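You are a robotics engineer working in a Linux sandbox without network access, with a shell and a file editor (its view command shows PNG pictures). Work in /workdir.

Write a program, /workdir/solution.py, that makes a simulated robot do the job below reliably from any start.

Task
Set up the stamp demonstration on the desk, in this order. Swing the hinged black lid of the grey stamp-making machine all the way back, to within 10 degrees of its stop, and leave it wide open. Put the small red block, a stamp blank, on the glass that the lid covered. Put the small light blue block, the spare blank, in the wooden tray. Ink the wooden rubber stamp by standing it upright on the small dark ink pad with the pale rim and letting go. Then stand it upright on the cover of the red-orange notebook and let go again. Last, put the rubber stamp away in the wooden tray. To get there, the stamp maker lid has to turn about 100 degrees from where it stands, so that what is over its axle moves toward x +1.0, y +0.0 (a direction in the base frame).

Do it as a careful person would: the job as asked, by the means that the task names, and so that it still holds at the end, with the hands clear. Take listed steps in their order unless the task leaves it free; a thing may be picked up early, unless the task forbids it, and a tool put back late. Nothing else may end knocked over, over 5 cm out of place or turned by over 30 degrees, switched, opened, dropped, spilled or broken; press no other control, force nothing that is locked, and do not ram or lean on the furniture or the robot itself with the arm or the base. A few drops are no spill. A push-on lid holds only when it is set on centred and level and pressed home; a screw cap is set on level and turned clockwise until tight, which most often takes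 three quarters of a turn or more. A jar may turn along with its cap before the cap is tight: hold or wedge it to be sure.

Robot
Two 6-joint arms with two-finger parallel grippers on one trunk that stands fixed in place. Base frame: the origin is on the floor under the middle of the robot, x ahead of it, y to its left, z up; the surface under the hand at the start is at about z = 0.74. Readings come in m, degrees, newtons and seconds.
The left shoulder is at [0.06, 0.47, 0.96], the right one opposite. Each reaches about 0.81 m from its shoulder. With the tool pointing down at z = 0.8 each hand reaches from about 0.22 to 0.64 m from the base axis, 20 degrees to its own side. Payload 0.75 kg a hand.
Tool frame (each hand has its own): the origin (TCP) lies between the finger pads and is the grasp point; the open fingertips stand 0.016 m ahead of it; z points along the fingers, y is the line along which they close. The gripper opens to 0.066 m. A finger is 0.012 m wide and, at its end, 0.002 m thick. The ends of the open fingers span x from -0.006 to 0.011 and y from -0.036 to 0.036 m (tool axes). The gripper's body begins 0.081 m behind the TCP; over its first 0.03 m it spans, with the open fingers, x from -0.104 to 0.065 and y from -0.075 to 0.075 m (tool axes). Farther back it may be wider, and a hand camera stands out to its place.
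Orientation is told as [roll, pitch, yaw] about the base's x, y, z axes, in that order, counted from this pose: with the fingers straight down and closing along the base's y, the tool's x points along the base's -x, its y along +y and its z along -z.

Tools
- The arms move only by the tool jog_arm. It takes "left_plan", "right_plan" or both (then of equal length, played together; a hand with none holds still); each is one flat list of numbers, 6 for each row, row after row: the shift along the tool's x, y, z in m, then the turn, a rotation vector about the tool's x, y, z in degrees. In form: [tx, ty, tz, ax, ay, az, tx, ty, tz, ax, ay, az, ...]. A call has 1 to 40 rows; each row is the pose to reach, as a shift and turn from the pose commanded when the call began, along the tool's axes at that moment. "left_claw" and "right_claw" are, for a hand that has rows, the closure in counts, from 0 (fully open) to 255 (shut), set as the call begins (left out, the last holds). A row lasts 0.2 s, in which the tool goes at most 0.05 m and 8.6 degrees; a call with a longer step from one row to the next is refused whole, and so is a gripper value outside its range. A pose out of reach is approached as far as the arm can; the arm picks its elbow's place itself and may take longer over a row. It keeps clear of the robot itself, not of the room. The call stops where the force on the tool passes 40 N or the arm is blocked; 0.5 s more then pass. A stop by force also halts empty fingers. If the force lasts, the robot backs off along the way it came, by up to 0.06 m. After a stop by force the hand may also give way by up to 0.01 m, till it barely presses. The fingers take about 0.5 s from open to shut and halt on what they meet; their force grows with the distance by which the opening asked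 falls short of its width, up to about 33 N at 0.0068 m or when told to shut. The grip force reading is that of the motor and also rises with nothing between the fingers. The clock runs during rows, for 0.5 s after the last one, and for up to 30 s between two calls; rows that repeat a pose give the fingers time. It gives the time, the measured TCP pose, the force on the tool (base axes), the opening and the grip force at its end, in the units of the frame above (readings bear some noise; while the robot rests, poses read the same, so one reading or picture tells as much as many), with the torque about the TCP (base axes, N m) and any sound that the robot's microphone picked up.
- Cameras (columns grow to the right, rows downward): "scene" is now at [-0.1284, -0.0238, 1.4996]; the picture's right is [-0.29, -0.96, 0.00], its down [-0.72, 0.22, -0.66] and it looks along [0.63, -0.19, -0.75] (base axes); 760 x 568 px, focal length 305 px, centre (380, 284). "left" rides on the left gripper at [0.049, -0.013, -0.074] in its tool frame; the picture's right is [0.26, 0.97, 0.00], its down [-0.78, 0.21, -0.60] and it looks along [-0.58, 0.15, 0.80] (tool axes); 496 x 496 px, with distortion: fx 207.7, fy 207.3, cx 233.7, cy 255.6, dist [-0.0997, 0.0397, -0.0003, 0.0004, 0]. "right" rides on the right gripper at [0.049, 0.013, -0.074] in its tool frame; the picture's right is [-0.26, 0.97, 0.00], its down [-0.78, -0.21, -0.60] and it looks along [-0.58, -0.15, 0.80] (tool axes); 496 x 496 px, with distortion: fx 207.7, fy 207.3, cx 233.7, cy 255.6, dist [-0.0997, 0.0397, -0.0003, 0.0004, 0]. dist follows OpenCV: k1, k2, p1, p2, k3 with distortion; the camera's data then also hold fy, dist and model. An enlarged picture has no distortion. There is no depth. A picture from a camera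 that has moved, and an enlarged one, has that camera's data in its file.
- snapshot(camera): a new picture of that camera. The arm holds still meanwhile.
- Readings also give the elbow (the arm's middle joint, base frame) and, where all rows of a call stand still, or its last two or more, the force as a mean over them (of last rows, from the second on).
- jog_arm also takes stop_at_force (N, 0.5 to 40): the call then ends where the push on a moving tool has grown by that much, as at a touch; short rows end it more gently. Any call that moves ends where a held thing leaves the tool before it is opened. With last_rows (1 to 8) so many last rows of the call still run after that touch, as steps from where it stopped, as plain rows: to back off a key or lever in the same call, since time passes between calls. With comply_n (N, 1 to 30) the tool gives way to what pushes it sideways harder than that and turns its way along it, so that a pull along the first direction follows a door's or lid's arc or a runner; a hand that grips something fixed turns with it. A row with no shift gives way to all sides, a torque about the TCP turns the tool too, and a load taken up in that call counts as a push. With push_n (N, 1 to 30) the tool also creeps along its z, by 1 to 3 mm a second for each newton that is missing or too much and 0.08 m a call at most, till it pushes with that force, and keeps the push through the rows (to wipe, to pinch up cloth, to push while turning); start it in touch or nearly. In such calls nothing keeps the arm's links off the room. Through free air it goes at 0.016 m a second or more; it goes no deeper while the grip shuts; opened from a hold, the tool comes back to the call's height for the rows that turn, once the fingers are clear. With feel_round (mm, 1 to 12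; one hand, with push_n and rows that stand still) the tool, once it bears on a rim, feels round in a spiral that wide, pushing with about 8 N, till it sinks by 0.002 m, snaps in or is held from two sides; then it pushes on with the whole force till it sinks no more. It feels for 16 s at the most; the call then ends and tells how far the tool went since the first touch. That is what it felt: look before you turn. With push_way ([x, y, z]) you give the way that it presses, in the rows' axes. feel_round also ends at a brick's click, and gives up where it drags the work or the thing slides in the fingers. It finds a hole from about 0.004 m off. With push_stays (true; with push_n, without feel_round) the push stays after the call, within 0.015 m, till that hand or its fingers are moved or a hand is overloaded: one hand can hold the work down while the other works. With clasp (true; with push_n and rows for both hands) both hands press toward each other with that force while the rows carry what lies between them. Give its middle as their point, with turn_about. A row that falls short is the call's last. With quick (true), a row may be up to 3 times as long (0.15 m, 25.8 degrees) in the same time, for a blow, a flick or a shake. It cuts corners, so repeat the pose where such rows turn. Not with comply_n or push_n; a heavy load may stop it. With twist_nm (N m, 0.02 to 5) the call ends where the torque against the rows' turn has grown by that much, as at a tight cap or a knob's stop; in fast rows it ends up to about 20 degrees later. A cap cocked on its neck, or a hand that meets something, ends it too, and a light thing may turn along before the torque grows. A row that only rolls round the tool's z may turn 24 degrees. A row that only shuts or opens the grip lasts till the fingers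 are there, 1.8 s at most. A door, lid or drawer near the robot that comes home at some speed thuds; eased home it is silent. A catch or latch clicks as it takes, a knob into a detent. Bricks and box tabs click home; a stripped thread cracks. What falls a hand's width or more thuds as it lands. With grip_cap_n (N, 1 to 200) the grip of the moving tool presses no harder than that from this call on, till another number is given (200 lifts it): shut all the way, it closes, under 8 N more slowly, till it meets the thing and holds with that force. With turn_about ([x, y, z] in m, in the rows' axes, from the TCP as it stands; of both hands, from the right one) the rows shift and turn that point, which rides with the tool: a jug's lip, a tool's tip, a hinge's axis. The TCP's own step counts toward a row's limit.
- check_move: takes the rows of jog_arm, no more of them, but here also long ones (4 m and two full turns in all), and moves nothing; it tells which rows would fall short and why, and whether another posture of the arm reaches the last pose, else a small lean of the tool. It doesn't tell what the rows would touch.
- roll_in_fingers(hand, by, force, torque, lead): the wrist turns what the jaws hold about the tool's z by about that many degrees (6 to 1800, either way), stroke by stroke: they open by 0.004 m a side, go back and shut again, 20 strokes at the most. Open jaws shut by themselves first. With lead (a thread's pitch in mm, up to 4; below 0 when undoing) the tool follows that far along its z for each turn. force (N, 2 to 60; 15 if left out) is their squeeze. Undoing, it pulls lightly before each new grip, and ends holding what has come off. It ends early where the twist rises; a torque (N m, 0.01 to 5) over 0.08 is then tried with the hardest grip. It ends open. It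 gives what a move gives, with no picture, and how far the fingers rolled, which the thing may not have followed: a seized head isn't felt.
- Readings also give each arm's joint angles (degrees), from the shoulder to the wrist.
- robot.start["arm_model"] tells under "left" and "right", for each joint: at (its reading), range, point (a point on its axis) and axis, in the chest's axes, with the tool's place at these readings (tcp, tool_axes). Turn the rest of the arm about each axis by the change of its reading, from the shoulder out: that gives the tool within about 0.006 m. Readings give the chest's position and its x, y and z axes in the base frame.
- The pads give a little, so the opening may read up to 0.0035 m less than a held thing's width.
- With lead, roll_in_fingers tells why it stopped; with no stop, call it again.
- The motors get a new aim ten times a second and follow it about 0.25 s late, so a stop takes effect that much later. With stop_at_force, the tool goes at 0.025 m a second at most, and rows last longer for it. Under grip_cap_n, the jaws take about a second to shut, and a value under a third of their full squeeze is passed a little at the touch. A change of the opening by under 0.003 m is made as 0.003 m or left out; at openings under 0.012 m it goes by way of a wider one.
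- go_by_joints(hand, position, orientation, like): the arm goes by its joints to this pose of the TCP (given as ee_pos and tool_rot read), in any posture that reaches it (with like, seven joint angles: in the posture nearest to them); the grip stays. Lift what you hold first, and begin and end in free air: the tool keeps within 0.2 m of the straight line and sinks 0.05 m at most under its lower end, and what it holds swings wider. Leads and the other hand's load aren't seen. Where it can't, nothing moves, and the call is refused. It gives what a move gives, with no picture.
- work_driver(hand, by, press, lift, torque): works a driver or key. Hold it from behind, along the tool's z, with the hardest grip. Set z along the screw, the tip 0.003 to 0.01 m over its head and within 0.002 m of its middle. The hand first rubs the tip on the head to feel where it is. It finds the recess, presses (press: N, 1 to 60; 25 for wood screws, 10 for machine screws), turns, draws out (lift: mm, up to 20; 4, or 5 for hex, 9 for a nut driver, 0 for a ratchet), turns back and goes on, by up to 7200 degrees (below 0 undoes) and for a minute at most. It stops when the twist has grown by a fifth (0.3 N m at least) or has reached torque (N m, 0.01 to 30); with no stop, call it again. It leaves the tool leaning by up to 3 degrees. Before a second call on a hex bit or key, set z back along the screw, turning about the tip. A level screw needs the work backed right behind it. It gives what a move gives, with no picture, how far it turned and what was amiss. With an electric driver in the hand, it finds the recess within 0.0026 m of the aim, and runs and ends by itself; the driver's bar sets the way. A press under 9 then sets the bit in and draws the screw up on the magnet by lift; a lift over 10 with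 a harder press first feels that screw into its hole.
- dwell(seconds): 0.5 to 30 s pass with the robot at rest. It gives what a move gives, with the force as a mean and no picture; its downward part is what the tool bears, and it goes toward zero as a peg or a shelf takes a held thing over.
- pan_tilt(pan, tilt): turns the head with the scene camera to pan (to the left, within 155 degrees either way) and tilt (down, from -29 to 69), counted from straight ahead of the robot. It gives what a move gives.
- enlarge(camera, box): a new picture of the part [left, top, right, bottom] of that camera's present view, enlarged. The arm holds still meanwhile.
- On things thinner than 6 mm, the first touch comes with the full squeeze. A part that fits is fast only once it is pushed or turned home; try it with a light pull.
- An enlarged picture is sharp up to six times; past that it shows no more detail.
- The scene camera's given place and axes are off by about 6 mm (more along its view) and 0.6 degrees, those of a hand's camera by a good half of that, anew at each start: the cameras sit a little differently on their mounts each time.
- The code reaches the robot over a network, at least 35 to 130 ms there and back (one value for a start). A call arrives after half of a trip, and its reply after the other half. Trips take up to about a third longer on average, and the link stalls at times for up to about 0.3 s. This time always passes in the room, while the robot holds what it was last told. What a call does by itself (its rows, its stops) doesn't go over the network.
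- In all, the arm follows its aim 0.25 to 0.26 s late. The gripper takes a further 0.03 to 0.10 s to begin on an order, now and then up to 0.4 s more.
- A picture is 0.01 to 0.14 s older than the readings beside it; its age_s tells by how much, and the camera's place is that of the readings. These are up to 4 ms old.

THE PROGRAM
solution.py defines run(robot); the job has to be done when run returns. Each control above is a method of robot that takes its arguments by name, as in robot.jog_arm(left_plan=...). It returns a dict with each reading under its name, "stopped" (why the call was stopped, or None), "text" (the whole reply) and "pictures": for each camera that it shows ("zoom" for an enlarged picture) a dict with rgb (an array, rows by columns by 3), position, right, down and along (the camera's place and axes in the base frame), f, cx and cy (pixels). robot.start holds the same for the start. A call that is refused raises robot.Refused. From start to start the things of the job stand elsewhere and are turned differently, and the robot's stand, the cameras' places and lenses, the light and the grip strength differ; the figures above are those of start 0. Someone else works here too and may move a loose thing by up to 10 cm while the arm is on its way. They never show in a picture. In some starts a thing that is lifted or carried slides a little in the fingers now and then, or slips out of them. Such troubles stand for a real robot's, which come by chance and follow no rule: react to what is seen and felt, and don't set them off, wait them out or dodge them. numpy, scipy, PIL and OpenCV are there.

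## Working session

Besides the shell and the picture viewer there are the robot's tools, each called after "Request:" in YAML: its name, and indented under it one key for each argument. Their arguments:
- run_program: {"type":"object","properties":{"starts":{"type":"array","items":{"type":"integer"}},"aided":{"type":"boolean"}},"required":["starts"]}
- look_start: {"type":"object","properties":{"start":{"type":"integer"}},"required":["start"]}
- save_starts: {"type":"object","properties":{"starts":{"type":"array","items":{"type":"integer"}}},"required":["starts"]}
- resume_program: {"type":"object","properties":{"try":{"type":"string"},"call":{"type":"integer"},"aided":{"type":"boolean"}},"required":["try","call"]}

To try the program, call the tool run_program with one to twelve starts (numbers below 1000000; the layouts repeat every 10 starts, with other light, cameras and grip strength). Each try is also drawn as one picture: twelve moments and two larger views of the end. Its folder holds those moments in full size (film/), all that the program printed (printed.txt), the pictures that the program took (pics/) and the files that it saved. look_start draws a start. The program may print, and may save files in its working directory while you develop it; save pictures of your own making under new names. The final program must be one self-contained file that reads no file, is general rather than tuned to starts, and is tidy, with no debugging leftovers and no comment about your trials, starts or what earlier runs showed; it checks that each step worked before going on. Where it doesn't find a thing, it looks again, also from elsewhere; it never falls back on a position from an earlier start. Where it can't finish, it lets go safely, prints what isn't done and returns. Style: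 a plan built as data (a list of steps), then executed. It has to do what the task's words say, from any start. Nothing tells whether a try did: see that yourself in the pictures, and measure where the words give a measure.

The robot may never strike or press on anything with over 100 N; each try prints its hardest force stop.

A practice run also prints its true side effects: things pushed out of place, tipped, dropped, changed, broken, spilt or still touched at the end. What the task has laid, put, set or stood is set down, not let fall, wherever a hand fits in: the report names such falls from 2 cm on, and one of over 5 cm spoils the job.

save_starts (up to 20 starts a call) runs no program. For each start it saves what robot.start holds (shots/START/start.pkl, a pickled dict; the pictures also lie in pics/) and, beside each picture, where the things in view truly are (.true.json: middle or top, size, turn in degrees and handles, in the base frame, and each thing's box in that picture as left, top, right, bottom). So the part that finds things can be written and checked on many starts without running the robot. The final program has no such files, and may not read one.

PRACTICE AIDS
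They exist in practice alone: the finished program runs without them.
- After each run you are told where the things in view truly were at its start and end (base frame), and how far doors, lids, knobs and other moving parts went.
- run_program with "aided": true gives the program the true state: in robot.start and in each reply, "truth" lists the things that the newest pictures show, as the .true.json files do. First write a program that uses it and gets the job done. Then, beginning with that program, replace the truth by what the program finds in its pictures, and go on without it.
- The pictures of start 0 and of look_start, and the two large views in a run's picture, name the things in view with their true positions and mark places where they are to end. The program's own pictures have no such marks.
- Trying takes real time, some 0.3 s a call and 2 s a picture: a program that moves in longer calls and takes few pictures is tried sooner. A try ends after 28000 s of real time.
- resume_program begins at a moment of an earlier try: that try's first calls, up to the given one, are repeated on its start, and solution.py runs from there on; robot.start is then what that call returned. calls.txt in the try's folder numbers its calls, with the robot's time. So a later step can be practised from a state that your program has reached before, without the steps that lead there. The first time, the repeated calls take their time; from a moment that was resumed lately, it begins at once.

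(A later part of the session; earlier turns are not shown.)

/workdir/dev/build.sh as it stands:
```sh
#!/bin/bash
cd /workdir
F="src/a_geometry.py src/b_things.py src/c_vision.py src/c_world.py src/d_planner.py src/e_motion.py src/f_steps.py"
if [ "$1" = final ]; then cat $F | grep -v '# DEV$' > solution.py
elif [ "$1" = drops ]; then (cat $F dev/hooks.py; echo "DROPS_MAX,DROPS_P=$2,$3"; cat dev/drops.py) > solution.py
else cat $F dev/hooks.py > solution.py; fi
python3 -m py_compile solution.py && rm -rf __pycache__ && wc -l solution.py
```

```bash
cd /workdir; cat src/d_planner.py; sed -n 86,113p runs/025_start454/log.txt | cut -c1-170
```

```text
# ----------------------------------------------------------------------------- planning

HOVER = 0.07
GRIP_OPENINGS = (0.066, 0.054)


def spheres(pose, balls):
    centres = carry(pose, balls[:, :3])
    return centres, np.broadcast_to(balls[:, 3], centres.shape[:-1])


def least_gap(solids, centres, radii):
    return np.min([(solid.gap_to(centres) - radii).min(-1) for solid in solids], axis=0)


def arm_gap(side, joints, opening, solids, sag=0.0):
    """How far forearm, hand and fingers stay from the solids, for each posture."""
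    elbow, tool = links(side, joints)
    hand = spheres(moved(tool, -sag * UP), np.vstack([finger_balls(opening), HAND_BALLS]))
    return np.minimum(least_gap(solids, *hand), least_gap(solids, *spheres(elbow, FOREARM_BALLS)))


def tightness(gap, least, ample):
    """The cost of a gap: 0 from ample on, steep below least, and soon infinite."""
    cost = 3 * np.clip((ample - gap) / (ample - least), 0, None) ** 2 + 3000 * np.clip(least - gap, 0, None)
    return np.where(gap < least - 0.006, np.inf, cost)


def way_out(tool):
    """The direction in which the hand comes to a thing on the desk and leaves it."""
    return unit(UP - 0.5 * tool[..., :3, 2])


def backed(tool, length):
    return moved(tool, way_out(tool) * length)


def visit_cost(world, side, tools, opening, solids, floors):
    """The cost of coming down to each tool pose: strain on the arm and nearness to things."""
    stages = np.stack([backed(tools, back) for back in (0, HOVER / 3, HOVER)])
    joints = joints_for(side, stages)
    cost = strain(joints).max(0)
    free = np.isfinite(cost)
    if free.any():
        around = arm_gap(side, joints[:, free], opening, solids).min(0)
        below = arm_gap(side, joints[0, free], opening, floors)
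        # The robot keeps its arms off its own board, and goes by the joints' readings in that.
        own = arm_gap(side, world.read_joints_for(side, tools[free]), opening, [ROBOT_BOARD])
        cost[free] += tightness(around, 0.003, 0.022) + tightness(below, 0.002, 0.008) + tightness(own, 0.005, 0.014)
    return cost


@dataclass
class Grip:
    """A way to take a thing: the hand, its pose in the thing's frame, and its opening."""
    side: str
    grasp: np.ndarray
    opening: float
    cost: float
    joints: np.ndarray


def detour(start, end):
    """A small cost for turning the joints far."""
    return np.abs(end - start).max(-1) / 500


def failed_before(world, tools):
    """A cost for tool poses much like those at which something has gone wrong."""
    cost = np.zeros(tools.shape[:-2])
    for tool in world.failures:
        apart = np.linalg.norm(tools[..., :3, 3] - tool[:3, 3], axis=-1) / 0.03
        turned = np.linalg.norm(tools[..., :3, :3] - tool[:3, :3], axis=(-1, -2)) / 0.4
        cost += np.exp(-apart**2 - turned**2)
    return cost


def grips_for(world, name, side, pose):
    """The ways in which a hand can take the thing at that pose, the best first."""
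    grasps, costs = map(np.array, zip(*THINGS[name].grasps(pose)))
    solids, floors = world.obstacles(name, pose)
    tools = pose @ grasps
    joints = joints_for(side, tools)
    costs += detour(joints_for(side, world.tool(side)), joints) + failed_before(world, tools)
    options = np.array([costs + visit_cost(world, side, tools, opening, solids, floors) + 0.8 * rank
                        for rank, opening in enumerate(GRIP_OPENINGS)])
    best, opening = options.min(0), options.argmin(0)
    return [Grip(side, grasps[i], GRIP_OPENINGS[opening[i]], best[i], joints[i])
            for i in np.argsort(best) if np.isfinite(best[i])]


def best_landing(world, name, grips, spots):
    """(cost, grip, spot) of the cheapest way to set the thing on one of the (pose, cost) spots."""
    best = (np.inf, None, None)
    if not grips or not spots:
        return best
    side = grips[0].side
    poses, spot_costs = map(np.array, zip(*spots))
    tools = poses[None] @ np.array([grip.grasp for grip in grips])[:, None]
    joints = joints_for(side, tools)
    base = np.array([grip.cost + detour(grip.joints, own) for grip, own in zip(grips, joints)])
    base += spot_costs + failed_before(world, tools)
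    bound = (base + strain(joints)).ravel()
    solids, floors = world.obstacles(name, poses[0])
    for batch in np.array_split(np.argsort(bound), len(bound) // 400 + 1):
        if bound[batch[0]] >= best[0]:
            break
        g, s = np.unravel_index(batch, base.shape)
        cost = base[g, s] + visit_cost(world, side, tools[g, s], THINGS[name].release, solids, floors)
        i = cost.argmin()
        if cost[i] < best[0]:
            best = (cost[i], grips[g[i]], poses[s[i]])
    return best


def cheapest(world, name, grips, spots):
    """The best landing of all, given a list of grips for each hand."""
    return min((best_landing(world, name, own[:150], spots) for own in grips), key=lambda way: way[0])


def vias(side, joints):
    """Postures with the hand higher up, or drawn in toward the shoulder as well."""
    tool = links(side, joints)[1]
    inward = unit((SHOULDERS[side] - tool)[:3, 3] * (1, 1, 0))
    tools = [moved(tool, lift * UP + draw * inward)
             for lift in (0, 0.03, 0.06, 0.1, 0.15, 0.22, 0.32) for draw in (0, 0.08, 0.16, 0.24)]
    postures = np.tile(joints, (len(tools), 1))
    postures[:, 1:3] = joints_for(side, np.array(tools))[:, 1:3]
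    # A nearly straight arm sways: the shoulder lifts the hand instead.
    postures[:, 1:3] += np.clip(min(joints[2], 45) - postures[:, 2:3], 0, None) * (-0.5, 1)
    postures[:, 4] -= (postures - joints)[:, 1:3].sum(1) * np.cos(np.radians(joints[3]))
    return np.clip(postures, np.minimum(JOINT_LOW + 3, joints), np.maximum(JOINT_HIGH - 3, joints))


def route(side, start, goal, opening, solids, load=None):
    """Postures from start to goal that keep clear of the solids; a load is carried low."""
    def gaps(joints):
        gap = arm_gap(side, joints, opening, solids, sag=0.012)
        if load is not None:
            tool = moved(links(side, joints)[1], -0.012 * UP)
            gap = np.minimum(gap, least_gap(solids, *spheres(tool, load)))
        return gap

    ways = np.array([[start, *middle, goal] for middle in itertools.product(vias(side, start), vias(side, goal))])
    efforts = np.linalg.norm(np.diff(ways, axis=1)[..., :3], axis=-1).sum(1) / 60
    if load is not None:
        efforts += 10 * links(side, ways)[1][..., 2, 3].max(1)
    ends = links(side, np.array([start, goal]))[1][:, None, :3, 3]
    end_gaps = gaps(np.array([start, goal]))[:, None] - 0.003
    best_cost, best = np.inf, None
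    for effort, knots in zip(np.sort(efforts), ways[np.argsort(efforts)]):
        if effort >= best_cost:
            break
        path = np.vstack([np.linspace(a, b, int(np.abs(b - a).max() / 2.5) + 2)[1:]
                          for a, b in zip(knots, knots[1:])])
        from_ends = np.linalg.norm(links(side, path)[1][:, :3, 3] - ends, axis=-1)
        tight = tightness(gaps(path), np.minimum(0.008, (end_gaps + 0.3 * from_ends).min(0)), 0.03)
        cost = effort + 4 * tight.mean() + tight.max()
        if cost < best_cost:
            best_cost, best = cost, path
    if best is None:
        raise Trouble(f"no clear way for the {side} arm")
    return best


@dataclass
class Site:
    """A level rectangle on a support, with the offsets from its middle at which a thing may go."""
    label: str
    support: str
    top: np.ndarray
    half: np.ndarray
    offsets: list
    ample: float

    def frame(self, world):
        return world.pose(self.support) @ self.top

    def margin(self, name, pose):
        """How far a thing stays inside the rectangle; its pose is in the rectangle's frame."""
        return (self.half - np.abs(THINGS[name].corners(pose)[:, :2])).min()

    def spots(self, world, name):
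        """(pose, cost) for standing the thing here; the middle is liked best."""
        spots, stance = [], world.stance(name)
        for (x, y), angle in itertools.product(self.offsets, range(0, 360, 10)):
            pose = shift(x, y) @ turn("z", angle) @ stance
            cost = tightness(self.margin(name, pose), 0.005, self.ample) + np.hypot(x, y) / 0.1
            if np.isfinite(cost):
                spots.append((self.frame(world) @ pose, float(cost)))
        return spaced(world, name, spots, 0.005, 0.03, beside=self.support)

    def bears(self, world, name):
        """Whether the thing stands here as it should."""
        pose = invert(self.frame(world)) @ world.pose(name)
        foot = pose @ invert(world.stance(name))
        return self.margin(name, pose) > -0.003 and abs(foot[2, 3]) < 0.005 and foot[2, 2] > 0.98


def spaced(world, name, spots, least, ample, beside=None):
    """The spots, priced by their nearness to other things."""
    solids = [ROBOT_BOARD] + world.solids(name, beside)
    gaps = least_gap(solids, *spheres(np.array([pose for pose, _ in spots]), THINGS[name].balls))
    return [(pose, cost + extra) for (pose, cost), extra in zip(spots, tightness(gaps, least, ample))
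            if np.isfinite(extra)]


def stretch(side, pose):
    """A rough cost for how far an arm has to reach for a thing at that pose."""
    far = np.linalg.norm(SHOULDERS[side][:2, 3] - pose[:2, 3])
    return (max(far - 0.52, 0) / 0.07) ** 2


def nearer_hand(pose):
    return "left" if pose[1, 3] > 0 else "right"


def desk_spots(world, name, side, stance, room=0.05):
    """Free spots on the desk from which the given hand can take the thing again."""
    places = [shift(x, y, DESK) for x in np.arange(0.26, 0.43, 0.025) for y in np.arange(-0.4, 0.301, 0.025)]
    spots = [(place @ turn("z", angle) @ stance, stretch(side, place) + (max(0.29 - place[0, 3], 0) / 0.04) ** 2)
             for place in places if stretch(side, place) < 6 for angle in range(0, 360, 30)]
    return spaced(world, name, spots, 0.3 * room, room)


def free_grips(world, name, side):
    """The ways in which a hand could hold the thing, if it had the choice."""
    grasps = sorted(THINGS[name].grasps(world.stance(name)), key=lambda grasp: grasp[1])
    return [Grip(side, grasp, 0, cost, joints_for(side, world.tool(side))) for grasp, cost in grasps]


@dataclass
class Stroke:
    """A way to swing the lid: the tool follows a point of it, from that far behind, up to an angle."""
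    point: np.ndarray
    behind: float
    until: float
    opening: float
    hover: float

    def tools(self, world, side, angles, pitch, swing):
        """Tool poses on the point; the fingers are one above the other."""
        roll = -90 if side == "right" else 90
        tools = world.pose("stamp maker") @ turn("y", 90 + pitch) @ turn("z", roll) @ turn("y", -swing)
        tools[:, :3, 3] = (world.lid_pose(angles) @ self.point)[:, :3, 3]
        return tools @ shift(z=-self.behind)

    def plan(self, world):
        """The hand that does it best, and its lean: pitch and swing at the start and at the end."""
        angles = np.linspace(world.lid, self.until, 9)
        solids = [DESK_SOLID, ROBOT_BOARD] + world.solids("lid")
        walls = [[wall.at(world.lid_pose(angle)) for wall in LID_SOLIDS[1:]] for angle in angles[[0, -1]]]
        best = (np.inf, None, None)
        for side, *lean in itertools.product(SHOULDERS, *[range(-16, 33, 8), (0, 10, 20)] * 2):
            tools = self.tools(world, side, angles, *np.linspace(lean[:2], lean[2:], len(angles)).T)
            joints = joints_for(side, np.vstack([tools[:1] @ shift(z=-self.hover), tools]))
            cost = strain(joints).max() + np.sum((np.subtract(lean, (20, 5, 20, 10)) / 35) ** 2)
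            if cost < best[0]:
                cost += tightness(arm_gap(side, joints, self.opening, solids).min(), 0.003, 0.022)
                for wall, posture in zip(walls, (joints[:2], joints[-1:])):
                    cost += tightness(arm_gap(side, posture, 0.6 * self.opening, wall).min(), -0.004, 0.012)
                best = min(best, (cost, side, lean), key=lambda option: option[0])
        if best[1] is None:
            raise Trouble("no arm reaches the lid")
        return best[1:]

    def path(self, world, side, lean):
        angles = np.linspace(world.lid, self.until, 30)
        return list(self.tools(world, side, angles, *np.linspace(lean[:2], lean[2:], len(angles)).T))


LIFT_BY_BAR = Stroke(LID_BAR, behind=0.003, until=86, opening=0.034, hover=0.05)
PUSH_HOME = Stroke(LID_INSIDE, behind=0.016, until=LID_STOP, opening=0.0, hover=0.1)
      r t=88.2 n=2 p=[ 0.317 -0.471  1.1  ] lag=[ 0.7 -0.6 -3.2] 1.0 gap=0.0659 q=[ -1. -19. 102.   1.  97.  -1.] 
      r t=91.5 n=14 p=[ 0.529 -0.426  0.831] lag=[-1.   0.8  4.5] 0.5 gap=0.0659 q=[ 2. 46. 64.  7. 90. 19.] 
  [16] right ('red blank',) 0.1s red :1.00/1.0/1 rubb:0.87/1.0/2
         red blank: true [0.518, -0.432, 0.759] yaw 162.0 tilt 0 foot 0.74 err [ 3.4  4.  -0.3] -0 tilt~1
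         rubber stamp: true [0.423, -0.454, 0.777] yaw -162.0 tilt 0 foot 0.74 err [ 3.3  4.5 -0.7] -0 tilt~0
      r t=93.2 n=4 p=[ 0.528 -0.428  0.806] lag=[3.4 5.8 3.6] 0.8 gap=0.0659 q=[ 2. 48. 66.  7. 86. 18.] 
      r t=94.5 n=4 p=[ 0.524 -0.43   0.804] lag=[ -3.4   5.5 -16.1] 2.2 gap=0.0659 q=[ 2. 47. 68.  7. 84. 18.] 
  [17] right ('red blank',) 0.1s red :1.00/1.0/0 rubb:0.94/0.7/0
         red blank: true [0.518, -0.432, 0.759] yaw 162.0 tilt 0 foot 0.74 err [ 3.6  3.9 -0.3] -0 tilt~0
         rubber stamp: true [0.423, -0.454, 0.777] yaw -162.0 tilt 0 foot 0.74 err [ 3.4  4.4 -0.7] -0 tilt~0
      r t=96.1 n=4 p=[ 0.525 -0.43   0.791] lag=[1.6 3.1 3.3] 0.7 gap=0.0659 q=[ 2. 48. 69.  7. 82. 18.] 
  [18] right ('red blank',) 0.1s red :1.00/1.0/0 rubb:0.92/0.5/0
         red blank: true [0.518, -0.432, 0.759] yaw 162.0 tilt 0 foot 0.74 err [ 3.7  3.8 -0.3] -0 tilt~0
         rubber stamp: true [0.423, -0.454, 0.777] yaw -162.0 tilt 0 foot 0.74 err [ 3.5  4.3 -0.8] -0 tilt~0
      r t=97.7 n=4 p=[ 0.522 -0.428  0.764] lag=[1.9 1.4 2.9] 0.6 gap=0.0659 q=[ 2. 50. 70.  7. 78. 18.] 
  [19] right ('red blank',) 0.1s red :0.99/1.0/0 rubb:0.92/0.3/0
         red blank: true [0.518, -0.432, 0.759] yaw 162.0 tilt 0 foot 0.74 err [ 3.6  3.7 -0.4] -0 tilt~0
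         rubber stamp: true [0.423, -0.454, 0.777] yaw -162.0 tilt 0 foot 0.74 err [ 3.6  4.3 -0.6] -0 tilt~0
      r t=99.6 n=2 p=[ 0.521 -0.428  0.763] lag=[1.5 1.5 1.6] 0.7 gap=0.0329 q=[ 2. 50. 70.  7. 78. 17.] 
  [20] right ('red blank',) 0.1s red :0.98/0.7/3 rubb:0.94/0.3/0
         red blank: true [0.52, -0.428, 0.759] yaw 161.0 tilt 0 foot 0.74 err [ 3.   2.9 -1. ] -0 tilt~0
      r t=102.5 n=8 p=[ 0.524 -0.427  0.797] lag=[ -6.9   3.6 -19.2] 2.4 gap=0.0329 q=[ 2. 48. 68.  7. 83. 19.] 
  [21] right ('red blank',) 0.1s red :0.39/0.6/3 rubb:0.94/0.6/0
         red blank: true [0.521, -0.428, 0.78] yaw 161.0 tilt 27 foot 0.749 err [ 3.8  2.  13.1] -1 tilt~1
  [22] scene ('red blank',) 0.2s stam:0.93/0.4/1 red :0.63/0.6/1 red ~:0.98/0.7/3 rubb:0.96/1.0/0 blue:0.86/1.0/0
         red blank: true [0.521, -0.428, 0.78] yaw 161.0 tilt 27 foot 0.749 err [-0.5  4.9  3.4] -0 tilt~27
   way red blank direct inf None [0]
   ways 0.4426110360005301 right [np.float64(inf), np.float64(0.09598965519977587)]
```

```bash
cd /workdir; dev/build.sh; python3 dev/fake.py 6 2>&1 | tail -5
```

```text
1969 solution.py
   blue b left ['tray'] grip 0.1 land 0.1 0.066 tilt 0 lean 0 [0.49 0.19] 0.4s
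   rubber right ['ink pad'] grip 0.1 land 0.1 0.066 tilt 0 lean 0 [ 0.38 -0.05] 0.2s
   rubber right ['notebook'] grip 0.1 land 0.1 0.066 tilt 0 lean 0 [ 0.29 -0.25] 0.4s
   rubber right RELAY grip 0.1 land 0.1 0.066 tilt 0 lean 0 [0.29 0.  ] 0.8s
   rubber left ['tray'] grip 0.2 land 0.2 0.066 tilt 10 lean 0 [0.57 0.19] 0.4s
```

Request:
run_program:
  starts: [456,460,461,462,463,464,466,468,469,475,476,477]
  aided: true

```text
start 456: the program ran to its end; ended at 373 s after 265 calls; force stops 0; side effects: none; picture: runs/026_start456/film.png
truly, at the start (base frame, m): stamp maker lid middle [0.571, -0.13, 0.872], turned to -0.0 degrees (shut 0.0, open 100.0); self-inking stamp blank middle [0.45, -0.461, 0.759], turned 47.0 degrees; self-inking stamp blank middle [0.638, -0.461, 0.759], turned -45.0 degrees; finished work tray middle [0.532, 0.189, 0.752], turned 4.0 degrees; rubber stamp middle [0.426, -0.327, 0.777], turned -118.0 degrees; ink pad middle [0.383, -0.051, 0.747], turned 153.0 degrees; pocket notebook middle [0.274, -0.268, 0.744], turned -68.0 degrees; flash key of the stamp maker middle [0.48, -0.218, 0.835], slid to -0.0 (shut 0.0, open 0.004); order clipboard middle [0.39, 0.39, 0.744], turned -90.0 degrees
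truly, at the end (base frame, m): stamp maker lid middle [0.658, -0.13, 0.983], turned to 97.7 degrees (shut 0.0, open 100.0); self-inking stamp blank middle [0.582, -0.126, 0.851], turned 0.0 degrees; stamp maker glass top [0.58, -0.13, 0.832], turned -90.0 degrees; self-inking stamp blank middle [0.492, 0.183, 0.764], turned 95.0 degrees; finished work tray middle [0.533, 0.188, 0.752], turned 4.0 degrees; rubber stamp middle [0.573, 0.19, 0.782], turned 13.0 degrees; ink pad middle [0.383, -0.051, 0.747], turned 153.0 degrees; pocket notebook middle [0.275, -0.267, 0.744], turned -68.0 degrees; order clipboard middle [0.39, 0.39, 0.744], turned -90.0 degrees; flash key of the stamp maker middle [0.48, -0.218, 0.835], slid to -0.0 (shut 0.0, open 0.004); invitation sample album middle [0.402, 0.765, 0.762], turned -98.0 degrees
truly, parts that move: stamp maker lid turns from 0 (shut) to 100 (open) degrees: -0 at the start, -0 to 97.7 on the way, 97.7 at the end; flash key of the stamp maker slides from 0 (shut) to 4 (open) mm: -0 at the start, -0 to -0 on the way, -0 at the end; stamp maker power switch turns from -25 (shut) to 25 (open) degrees: -25 at the start, -25 to -25 on the way, -25 at the end
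looks 122 real 524s
red bl h-0/-0 t3 blue b h0/-0 t1 blue b h1/4 t1 rubber h2/0 t0 rubber h0/-1 t1 rubber h0/-2 t1 rubber h0/2 t2
put the red blank on the glass: the red blank has been moved

start 460: the program ran to its end; ended at 324 s after 223 calls; force stops 0; side effects: none; picture: runs/026_start460/film.png
truly, at the start (base frame, m): stamp maker lid middle [0.571, -0.13, 0.872], turned to -0.0 degrees (shut 0.0, open 100.0); self-inking stamp blank middle [0.465, -0.306, 0.759], turned 7.0 degrees; self-inking stamp blank middle [0.641, -0.313, 0.759], turned 49.0 degrees; finished work tray middle [0.531, 0.137, 0.752], turned -152.0 degrees; rubber stamp middle [0.375, -0.398, 0.777], turned -167.0 degrees; ink pad middle [0.31, -0.011, 0.747], turned 114.0 degrees; pocket notebook middle [0.276, -0.224, 0.744], turned -179.0 degrees; flash key of the stamp maker middle [0.48, -0.218, 0.835], slid to -0.0 (shut 0.0, open 0.004); order clipboard middle [0.39, 0.39, 0.744], turned -90.0 degrees
truly, at the end (base frame, m): stamp maker lid middle [0.659, -0.13, 0.983], turned to 98.4 degrees (shut 0.0, open 100.0); self-inking stamp blank middle [0.584, -0.129, 0.851], turned 178.0 degrees; stamp maker glass top [0.58, -0.13, 0.832], turned -90.0 degrees; self-inking stamp blank middle [0.495, 0.118, 0.764], turned 118.0 degrees; finished work tray middle [0.533, 0.135, 0.752], turned -152.0 degrees; rubber stamp middle [0.569, 0.156, 0.782], turned 18.0 degrees; ink pad middle [0.31, -0.011, 0.747], turned 115.0 degrees; pocket notebook middle [0.275, -0.224, 0.744], turned -179.0 degrees; order clipboard middle [0.39, 0.39, 0.744], turned -90.0 degrees; flash key of the stamp maker middle [0.48, -0.218, 0.835], slid to -0.0 (shut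 0.0, open 0.004); invitation sample album middle [0.402, 0.765, 0.762], turned -98.0 degrees
truly, parts that move: stamp maker lid turns from 0 (shut) to 100 (open) degrees: -0 at the start, -0 to 98.4 on the way, 98.4 at the end; flash key of the stamp maker slides from 0 (shut) to 4 (open) mm: -0 at the start, -0 to -0 on the way, -0 at the end; stamp maker power switch turns from -25 (shut) to 25 (open) degrees: -25 at the start, -25 to -25 on the way, -25 at the end
looks 102 real 462s
red bl h-0/-2 t2 blue b h0/-1 t1 blue b h-1/1 t2 rubber h1/2 t0 rubber h1/2 t2 rubber h-1/-1 t2

start 461: the program ran to its end; ended at 396 s after 257 calls; force stops 0; side effects: none; picture: runs/026_start461/film.png
truly, at the start (base frame, m): stamp maker lid middle [0.521, -0.08, 0.872], turned to -0.0 degrees (shut 0.0, open 100.0); self-inking stamp blank middle [0.387, -0.251, 0.759], turned 169.0 degrees; self-inking stamp blank middle [0.562, -0.242, 0.759], turned -77.0 degrees; finished work tray middle [0.537, 0.138, 0.752], turned 176.0 degrees; rubber stamp middle [0.304, -0.282, 0.777], turned -23.0 degrees; ink pad middle [0.235, 0.229, 0.747], turned -15.0 degrees; pocket notebook middle [0.301, -0.114, 0.744], turned -31.0 degrees; flash key of the stamp maker middle [0.43, -0.168, 0.835], slid to -0.0 (shut 0.0, open 0.004); stamp maker power switch middle [0.54, 0.012, 0.85], turned to -25.0 degrees (shut -25.0, open 25.0)
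truly, at the end (base frame, m): stamp maker lid middle [0.611, -0.08, 0.983], turned to 99.5 degrees (shut 0.0, open 100.0); self-inking stamp blank middle [0.529, -0.078, 0.851], turned -1.0 degrees; stamp maker glass top [0.53, -0.08, 0.832], turned -90.0 degrees; self-inking stamp blank middle [0.497, 0.137, 0.764], turned -95.0 degrees; finished work tray middle [0.538, 0.137, 0.752], turned 175.0 degrees; rubber stamp middle [0.579, 0.132, 0.782], turned 4.0 degrees; ink pad middle [0.23, 0.243, 0.747], turned -15.0 degrees; pocket notebook middle [0.301, -0.115, 0.744], turned -31.0 degrees; order clipboard middle [0.34, 0.44, 0.744], turned -90.0 degrees; flash key of the stamp maker middle [0.43, -0.168, 0.835], slid to -0.0 (shut 0.0, open 0.004)
truly, parts that move: stamp maker lid turns from 0 (shut) to 100 (open) degrees: -0 at the start, -0 to 99.5 on the way, 99.5 at the end; flash key of the stamp maker slides from 0 (shut) to 4 (open) mm: -0 at the start, -0 to -0 on the way, -0 at the end; stamp maker power switch turns from -25 (shut) to 25 (open) degrees: -25 at the start, -25 to -25 on the way, -25 at the end
looks 117 real 600s
red bl h-0/-0 t2 blue b h0/2 t1 blue b h-1/0 t1 rubber h0/-1 t1 rubber h2/-12 t0 rubber h1/1 t1 rubber h0/-2 t1

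start 462: the program ran to its end; ended at 357 s after 232 calls; force stops 0; side effects: none; picture: runs/026_start462/film.png
truly, at the start (base frame, m): stamp maker lid middle [0.571, -0.08, 0.872], turned to -0.0 degrees (shut 0.0, open 100.0); self-inking stamp blank middle [0.597, -0.251, 0.759], turned 104.0 degrees; self-inking stamp blank middle [0.702, -0.328, 0.759], turned -106.0 degrees; finished work tray middle [0.521, 0.149, 0.752], turned 34.0 degrees; rubber stamp middle [0.42, -0.266, 0.777], turned 179.0 degrees; ink pad middle [0.352, 0.031, 0.747], turned -73.0 degrees; pocket notebook middle [0.265, -0.134, 0.744], turned 44.0 degrees; flash key of the stamp maker middle [0.48, -0.168, 0.835], slid to -0.0 (shut 0.0, open 0.004); order clipboard middle [0.39, 0.44, 0.744], turned -90.0 degrees
truly, at the end (base frame, m): stamp maker lid middle [0.658, -0.08, 0.983], turned to 98.2 degrees (shut 0.0, open 100.0); self-inking stamp blank middle [0.579, -0.078, 0.851], turned 0.0 degrees; stamp maker glass top [0.58, -0.08, 0.832], turned -90.0 degrees; self-inking stamp blank middle [0.554, 0.171, 0.764], turned -57.0 degrees; finished work tray middle [0.521, 0.149, 0.752], turned 34.0 degrees; rubber stamp middle [0.487, 0.126, 0.782], turned 42.0 degrees; ink pad middle [0.352, 0.031, 0.747], turned -73.0 degrees; pocket notebook middle [0.265, -0.134, 0.744], turned 43.0 degrees; order clipboard middle [0.39, 0.44, 0.744], turned -90.0 degrees; flash key of the stamp maker middle [0.48, -0.168, 0.835], slid to -0.0 (shut 0.0, open 0.004)
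truly, parts that move: stamp maker lid turns from 0 (shut) to 100 (open) degrees: -0 at the start, -0 to 98.2 on the way, 98.2 at the end; flash key of the stamp maker slides from 0 (shut) to 4 (open) mm: -0 at the start, -0 to -0 on the way, -0 at the end; stamp maker power switch turns from -25 (shut) to 25 (open) degrees: -25 at the start, -25 to -25 on the way, -25 at the end
looks 105 real 497s
red bl h-0/-0 t2 blue b h0/3 t4 blue b h-0/0 t2 rubber h2/2 t0 rubber h1/2 t0 rubber h-0/0 t1

start 463: the program ran to its end; ended at 438 s after 235 calls; force stops 0; side effects: none; picture: runs/026_start463/film.png
truly, at the start (base frame, m): stamp maker lid middle [0.521, -0.08, 0.872], turned to -0.0 degrees (shut 0.0, open 100.0); self-inking stamp blank middle [0.46, -0.319, 0.759], turned 108.0 degrees; self-inking stamp blank middle [0.617, -0.315, 0.759], turned 7.0 degrees; finished work tray middle [0.56, 0.21, 0.752], turned 93.0 degrees; rubber stamp middle [0.387, -0.354, 0.777], turned -127.0 degrees; ink pad middle [0.219, 0.068, 0.747], turned 103.0 degrees; pocket notebook middle [0.227, -0.146, 0.744], turned -19.0 degrees; flash key of the stamp maker middle [0.43, -0.168, 0.835], slid to -0.0 (shut 0.0, open 0.004); order clipboard middle [0.34, 0.44, 0.744], turned -90.0 degrees
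truly, at the end (base frame, m): stamp maker lid middle [0.608, -0.08, 0.983], turned to 97.8 degrees (shut 0.0, open 100.0); self-inking stamp blank middle [0.535, -0.079, 0.851], turned 0.0 degrees; stamp maker glass top [0.53, -0.08, 0.832], turned -90.0 degrees; self-inking stamp blank middle [0.56, 0.251, 0.764], turned -177.0 degrees; finished work tray middle [0.564, 0.208, 0.752], turned 93.0 degrees; rubber stamp middle [0.568, 0.169, 0.782], turned 92.0 degrees; ink pad middle [0.219, 0.068, 0.747], turned 103.0 degrees; pocket notebook middle [0.227, -0.145, 0.744], turned -19.0 degrees; order clipboard middle [0.34, 0.44, 0.744], turned -90.0 degrees; flash key of the stamp maker middle [0.43, -0.168, 0.835], slid to -0.0 (shut 0.0, open 0.004); stamp offer sign middle [0.76, 0.402, 1.05], turned -78.0 degrees
truly, parts that move: stamp maker lid turns from 0 (shut) to 100 (open) degrees: -0 at the start, -0 to 97.8 on the way, 97.8 at the end; flash key of the stamp maker slides from 0 (shut) to 4 (open) mm: -0 at the start, -0 to -0 on the way, -0 at the end; stamp maker power switch turns from -25 (shut) to 25 (open) degrees: -25 at the start, -25 to -25 on the way, -25 at the end
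looks 105 real 622s
red bl h-0/-2 t4 blue b h0/0 t1 blue b h1/3 t2 rubber h4/-1 t3 rubber h2/-3 t0 rubber h0/-0 t1
put the red blank on the glass: the red blank has been moved

start 464: the program ran to its end; ended at 385 s after 266 calls; force stops 0; side effects: none; picture: runs/026_start464/film.png
truly, at the start (base frame, m): stamp maker lid middle [0.571, -0.13, 0.872], turned to -0.0 degrees (shut 0.0, open 100.0); self-inking stamp blank middle [0.518, -0.432, 0.759], turned 162.0 degrees; self-inking stamp blank middle [0.651, -0.359, 0.759], turned 82.0 degrees; finished work tray middle [0.567, 0.144, 0.752], turned 7.0 degrees; rubber stamp middle [0.423, -0.454, 0.777], turned -162.0 degrees; ink pad middle [0.343, -0.048, 0.747], turned -136.0 degrees; pocket notebook middle [0.287, -0.187, 0.744], turned 115.0 degrees; flash key of the stamp maker middle [0.48, -0.218, 0.835], slid to -0.0 (shut 0.0, open 0.004); order clipboard middle [0.39, 0.39, 0.744], turned -90.0 degrees
truly, at the end (base frame, m): stamp maker lid middle [0.657, -0.13, 0.983], turned to 97.2 degrees (shut 0.0, open 100.0); self-inking stamp blank middle [0.58, -0.128, 0.851], turned -10.0 degrees; stamp maker glass top [0.58, -0.13, 0.832], turned -90.0 degrees; self-inking stamp blank middle [0.532, 0.137, 0.764], turned 97.0 degrees; finished work tray middle [0.569, 0.143, 0.752], turned 7.0 degrees; rubber stamp middle [0.611, 0.145, 0.782], turned -163.0 degrees; ink pad middle [0.343, -0.048, 0.747], turned -136.0 degrees; pocket notebook middle [0.288, -0.185, 0.744], turned 115.0 degrees; order clipboard middle [0.39, 0.39, 0.744], turned -90.0 degrees; flash key of the stamp maker middle [0.48, -0.218, 0.835], slid to -0.0 (shut 0.0, open 0.004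); invitation sample album middle [0.402, 0.765, 0.762], turned -98.0 degrees
truly, parts that move: stamp maker lid turns from 0 (shut) to 100 (open) degrees: -0 at the start, -0 to 97.2 on the way, 97.2 at the end; flash key of the stamp maker slides from 0 (shut) to 4 (open) mm: -0 at the start, -0 to -0 on the way, -0 at the end; stamp maker power switch turns from -25 (shut) to 25 (open) degrees: -25 at the start, -25 to -25 on the way, -25 at the end
looks 123 real 539s
red bl h0/1 t1 red bl h-0/-0 t2 blue b h0/-3 t0 blue b h-1/-1 t1 rubber h3/2 t0 rubber h2/1 t0 rubber h-1/0 t4
put the red blank on the glass: the red blank has slid in the fingers

start 466: the program ran to its end; ended at 358 s after 255 calls; force stops 0; side effects: none; picture: runs/026_start466/film.png
truly, at the start (base frame, m): stamp maker lid middle [0.571, -0.13, 0.872], turned to -0.0 degrees (shut 0.0, open 100.0); self-inking stamp blank middle [0.45, -0.461, 0.759], turned 47.0 degrees; self-inking stamp blank middle [0.638, -0.461, 0.759], turned -45.0 degrees; finished work tray middle [0.532, 0.189, 0.752], turned 4.0 degrees; rubber stamp middle [0.426, -0.327, 0.777], turned -118.0 degrees; ink pad middle [0.383, -0.051, 0.747], turned 153.0 degrees; pocket notebook middle [0.274, -0.268, 0.744], turned -68.0 degrees; flash key of the stamp maker middle [0.48, -0.218, 0.835], slid to -0.0 (shut 0.0, open 0.004); order clipboard middle [0.39, 0.39, 0.744], turned -90.0 degrees
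truly, at the end (base frame, m): stamp maker lid middle [0.659, -0.13, 0.983], turned to 98.9 degrees (shut 0.0, open 100.0); self-inking stamp blank middle [0.58, -0.131, 0.851], turned -180.0 degrees; stamp maker glass top [0.58, -0.13, 0.832], turned -90.0 degrees; self-inking stamp blank middle [0.493, 0.185, 0.764], turned 95.0 degrees; finished work tray middle [0.533, 0.188, 0.752], turned 4.0 degrees; rubber stamp middle [0.575, 0.19, 0.782], turned 175.0 degrees; ink pad middle [0.383, -0.051, 0.747], turned 153.0 degrees; pocket notebook middle [0.274, -0.268, 0.744], turned -68.0 degrees; order clipboard middle [0.39, 0.39, 0.744], turned -90.0 degrees; flash key of the stamp maker middle [0.48, -0.218, 0.835], slid to -0.0 (shut 0.0, open 0.004); invitation sample album middle [0.402, 0.765, 0.762], turned -98.0 degrees
truly, parts that move: stamp maker lid turns from 0 (shut) to 100 (open) degrees: -0 at the start, -0 to 98.9 on the way, 98.9 at the end; flash key of the stamp maker slides from 0 (shut) to 4 (open) mm: -0 at the start, -0 to -0 on the way, -0 at the end; stamp maker power switch turns from -25 (shut) to 25 (open) degrees: -25 at the start, -25 to -25 on the way, -25 at the end
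looks 117 real 537s
red bl h0/-1 t2 blue b h0/1 t1 blue b h-1/-0 t1 rubber h1/2 t1 rubber h1/2 t0 rubber h0/-1 t0 rubber h-0/-1 t0

start 468: the program ran to its end; ended at 361 s after 239 calls; force stops 0; side effects: none; picture: runs/026_start468/film.png
truly, at the start (base frame, m): stamp maker lid middle [0.571, -0.13, 0.872], turned to -0.0 degrees (shut 0.0, open 100.0); self-inking stamp blank middle [0.483, -0.287, 0.759], turned -41.0 degrees; self-inking stamp blank middle [0.622, -0.457, 0.759], turned 152.0 degrees; finished work tray middle [0.521, 0.121, 0.752], turned 176.0 degrees; rubber stamp middle [0.379, -0.344, 0.777], turned -115.0 degrees; ink pad middle [0.283, 0.08, 0.747], turned 150.0 degrees; pocket notebook middle [0.338, -0.175, 0.744], turned -84.0 degrees; flash key of the stamp maker middle [0.48, -0.218, 0.835], slid to -0.0 (shut 0.0, open 0.004); order clipboard middle [0.39, 0.39, 0.744], turned -90.0 degrees
truly, at the end (base frame, m): stamp maker lid middle [0.66, -0.13, 0.983], turned to 99.0 degrees (shut 0.0, open 100.0); self-inking stamp blank middle [0.58, -0.132, 0.851], turned -180.0 degrees; stamp maker glass top [0.58, -0.13, 0.832], turned -90.0 degrees; self-inking stamp blank middle [0.481, 0.123, 0.764], turned -93.0 degrees; finished work tray middle [0.521, 0.121, 0.752], turned 176.0 degrees; rubber stamp middle [0.561, 0.117, 0.782], turned -5.0 degrees; ink pad middle [0.283, 0.08, 0.747], turned 150.0 degrees; pocket notebook middle [0.338, -0.175, 0.744], turned -84.0 degrees; order clipboard middle [0.39, 0.39, 0.744], turned -90.0 degrees; flash key of the stamp maker middle [0.48, -0.218, 0.835], slid to -0.0 (shut 0.0, open 0.004); invitation sample album middle [0.402, 0.765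, 0.762], turned -98.0 degrees
truly, parts that move: stamp maker lid turns from 0 (shut) to 100 (open) degrees: -0 at the start, -0 to 99 on the way, 99 at the end; flash key of the stamp maker slides from 0 (shut) to 4 (open) mm: -0 at the start, -0 to -0 on the way, -0 at the end; stamp maker power switch turns from -25 (shut) to 25 (open) degrees: -25 at the start, -25 to -25 on the way, -25 at the end
looks 108 real 522s
red bl h-0/-1 t2 blue b h0/1 t2 blue b h-0/0 t1 rubber h2/-0 t0 rubber h2/2 t1 rubber h-1/-1 t1
put the red blank on the glass: the red blank has been moved

start 469: the program ran to its end; ended at 364 s after 233 calls; force stops 0; side effects: none; picture: runs/026_start469/film.png
truly, at the start (base frame, m): stamp maker lid middle [0.521, -0.08, 0.872], turned to -0.0 degrees (shut 0.0, open 100.0); self-inking stamp blank middle [0.481, -0.236, 0.759], turned -134.0 degrees; self-inking stamp blank middle [0.712, -0.305, 0.759], turned 70.0 degrees; finished work tray middle [0.513, 0.16, 0.752], turned 96.0 degrees; rubber stamp middle [0.399, -0.277, 0.777], turned -41.0 degrees; ink pad middle [0.322, 0.165, 0.747], turned 70.0 degrees; pocket notebook middle [0.285, -0.113, 0.744], turned -175.0 degrees; flash key of the stamp maker middle [0.43, -0.168, 0.835], slid to -0.0 (shut 0.0, open 0.004); order clipboard middle [0.34, 0.44, 0.744], turned -90.0 degrees
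truly, at the end (base frame, m): stamp maker lid middle [0.611, -0.08, 0.983], turned to 100.0 degrees (shut 0.0, open 100.0); self-inking stamp blank middle [0.535, -0.079, 0.851], turned -180.0 degrees; stamp maker glass top [0.53, -0.08, 0.832], turned -90.0 degrees; self-inking stamp blank middle [0.512, 0.199, 0.764], turned -173.0 degrees; finished work tray middle [0.516, 0.159, 0.752], turned 96.0 degrees; rubber stamp middle [0.521, 0.117, 0.782], turned -94.0 degrees; ink pad middle [0.322, 0.167, 0.747], turned 70.0 degrees; pocket notebook middle [0.285, -0.113, 0.744], turned -175.0 degrees; order clipboard middle [0.34, 0.44, 0.744], turned -90.0 degrees; flash key of the stamp maker middle [0.43, -0.168, 0.835], slid to -0.0 (shut 0.0, open 0.004); stamp offer sign middle [0.76, 0.402, 1.05], turned -78.0 degrees
truly, parts that move: stamp maker lid turns from 0 (shut) to 100 (open) degrees: -0 at the start, -0 to 100 on the way, 100 at the end; flash key of the stamp maker slides from 0 (shut) to 4 (open) mm: -0 at the start, -0 to -0 on the way, -0 at the end; stamp maker power switch turns from -25 (shut) to 25 (open) degrees: -25 at the start, -25 to -25 on the way, -25 at the end
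looks 108 real 527s
red bl h3/2 t3 blue b h0/1 t1 blue b h-1/2 t3 rubber h1/4 t2 rubber h2/2 t3 rubber h-1/1 t2
put the blue blank in the tray: the blue blank has been moved

start 475: the program ran to its end; ended at 440 s after 233 calls; force stops 0; side effects: none; picture: runs/026_start475/film.png
truly, at the start (base frame, m): stamp maker lid middle [0.571, -0.08, 0.872], turned to -0.0 degrees (shut 0.0, open 100.0); self-inking stamp blank middle [0.631, -0.289, 0.759], turned 171.0 degrees; self-inking stamp blank middle [0.673, -0.372, 0.759], turned -134.0 degrees; finished work tray middle [0.515, 0.129, 0.752], turned -163.0 degrees; rubber stamp middle [0.426, -0.341, 0.777], turned -152.0 degrees; ink pad middle [0.229, 0.086, 0.747], turned 102.0 degrees; pocket notebook middle [0.337, -0.094, 0.744], turned 132.0 degrees; flash key of the stamp maker middle [0.48, -0.168, 0.835], slid to -0.0 (shut 0.0, open 0.004); order clipboard middle [0.39, 0.44, 0.744], turned -90.0 degrees
truly, at the end (base frame, m): stamp maker lid middle [0.655, -0.08, 0.983], turned to 96.0 degrees (shut 0.0, open 100.0); self-inking stamp blank middle [0.578, -0.078, 0.851], turned -180.0 degrees; stamp maker glass top [0.58, -0.08, 0.832], turned -90.0 degrees; self-inking stamp blank middle [0.479, 0.115, 0.764], turned -74.0 degrees; finished work tray middle [0.517, 0.128, 0.752], turned -163.0 degrees; rubber stamp middle [0.555, 0.138, 0.782], turned 27.0 degrees; ink pad middle [0.229, 0.089, 0.747], turned 102.0 degrees; pocket notebook middle [0.338, -0.095, 0.744], turned 132.0 degrees; order clipboard middle [0.39, 0.44, 0.744], turned -90.0 degrees; flash key of the stamp maker middle [0.48, -0.168, 0.835], slid to -0.0 (shut 0.0, open 0.004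)
truly, parts that move: stamp maker lid turns from 0 (shut) to 100 (open) degrees: -0 at the start, -0 to 96 on the way, 96 at the end; flash key of the stamp maker slides from 0 (shut) to 4 (open) mm: -0 at the start, -0 to -0 on the way, -0 at the end; stamp maker power switch turns from -25 (shut) to 25 (open) degrees: -25 at the start, -25 to -25 on the way, -25 at the end
looks 107 real 654s
red bl h-0/0 t2 blue b h0/3 t2 blue b h-0/-0 t1 rubber h-0/3 t3 rubber h1/2 t2 rubber h-0/1 t2
put the blue blank in the tray: the blue blank has been moved

start 476: the program ran to its end; ended at 363 s after 257 calls; force stops 0; side effects: none; picture: runs/026_start476/film.png
truly, at the start (base frame, m): stamp maker lid middle [0.571, -0.13, 0.872], turned to -0.0 degrees (shut 0.0, open 100.0); self-inking stamp blank middle [0.45, -0.461, 0.759], turned 47.0 degrees; self-inking stamp blank middle [0.638, -0.461, 0.759], turned -45.0 degrees; finished work tray middle [0.532, 0.189, 0.752], turned 4.0 degrees; rubber stamp middle [0.426, -0.327, 0.777], turned -118.0 degrees; ink pad middle [0.383, -0.051, 0.747], turned 153.0 degrees; pocket notebook middle [0.274, -0.268, 0.744], turned -68.0 degrees; flash key of the stamp maker middle [0.48, -0.218, 0.835], slid to -0.0 (shut 0.0, open 0.004); order clipboard middle [0.39, 0.39, 0.744], turned -90.0 degrees
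truly, at the end (base frame, m): stamp maker lid middle [0.661, -0.13, 0.983], turned to 100.0 degrees (shut 0.0, open 100.0); self-inking stamp blank middle [0.584, -0.128, 0.851], turned 179.0 degrees; stamp maker glass top [0.58, -0.13, 0.832], turned -90.0 degrees; self-inking stamp blank middle [0.494, 0.185, 0.764], turned 95.0 degrees; finished work tray middle [0.532, 0.189, 0.752], turned 4.0 degrees; rubber stamp middle [0.575, 0.187, 0.782], turned -5.0 degrees; ink pad middle [0.383, -0.051, 0.747], turned 153.0 degrees; pocket notebook middle [0.274, -0.268, 0.744], turned -68.0 degrees; order clipboard middle [0.39, 0.39, 0.744], turned -90.0 degrees; flash key of the stamp maker middle [0.48, -0.218, 0.835], slid to -0.0 (shut 0.0, open 0.004); invitation sample album middle [0.402, 0.765, 0.762], turned -98.0 degrees
truly, parts that move: stamp maker lid turns from 0 (shut) to 100 (open) degrees: -0 at the start, -0 to 100 on the way, 100 at the end; flash key of the stamp maker slides from 0 (shut) to 4 (open) mm: -0 at the start, -0 to -0 on the way, -0 at the end; stamp maker power switch turns from -25 (shut) to 25 (open) degrees: -25 at the start, -25 to -25 on the way, -25 at the end
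looks 118 real 521s
red bl h1/-0 t3 blue b h0/1 t2 blue b h-0/0 t2 rubber h1/1 t1 rubber h1/1 t0 rubber h0/-0 t0 rubber h-1/-2 t2
put the blue blank in the tray: the blue blank has slid in the fingers

start 477: the program ran to its end; ended at 344 s after 245 calls; force stops 0; side effects: none; picture: runs/026_start477/film.png
truly, at the start (base frame, m): stamp maker lid middle [0.571, -0.13, 0.872], turned to -0.0 degrees (shut 0.0, open 100.0); self-inking stamp blank middle [0.477, -0.441, 0.759], turned 43.0 degrees; self-inking stamp blank middle [0.487, -0.297, 0.759], turned 51.0 degrees; finished work tray middle [0.504, 0.116, 0.752], turned -19.0 degrees; rubber stamp middle [0.36, -0.369, 0.777], turned -6.0 degrees; ink pad middle [0.25, 0.142, 0.747], turned -87.0 degrees; pocket notebook middle [0.283, -0.21, 0.744], turned -90.0 degrees; flash key of the stamp maker middle [0.48, -0.218, 0.835], slid to -0.0 (shut 0.0, open 0.004); order clipboard middle [0.39, 0.39, 0.744], turned -90.0 degrees
truly, at the end (base frame, m): stamp maker lid middle [0.661, -0.13, 0.983], turned to 100.0 degrees (shut 0.0, open 100.0); self-inking stamp blank middle [0.582, -0.127, 0.851], turned -180.0 degrees; stamp maker glass top [0.58, -0.13, 0.832], turned -90.0 degrees; self-inking stamp blank middle [0.466, 0.128, 0.764], turned 71.0 degrees; finished work tray middle [0.505, 0.116, 0.752], turned -19.0 degrees; rubber stamp middle [0.542, 0.105, 0.782], turned 71.0 degrees; ink pad middle [0.25, 0.144, 0.747], turned -88.0 degrees; pocket notebook middle [0.282, -0.21, 0.744], turned -90.0 degrees; order clipboard middle [0.39, 0.39, 0.744], turned -90.0 degrees; flash key of the stamp maker middle [0.48, -0.218, 0.835], slid to -0.0 (shut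 0.0, open 0.004); invitation sample album middle [0.402, 0.765, 0.762], turned -98.0 degrees
truly, parts that move: stamp maker lid turns from 0 (shut) to 100 (open) degrees: -0 at the start, -0 to 100 on the way, 100 at the end; flash key of the stamp maker slides from 0 (shut) to 4 (open) mm: -0 at the start, -0 to -0 on the way, -0 at the end; stamp maker power switch turns from -25 (shut) to 25 (open) degrees: -25 at the start, -25 to -25 on the way, -25 at the end
looks 115 real 495s
red bl h-0/-1 t2 blue b h0/-4 t0 blue b h-0/0 t1 rubber h5/3 t2 rubber h3/1 t1 rubber h-0/-1 t1
put the blue blank in the tray: the blue blank has been moved
```

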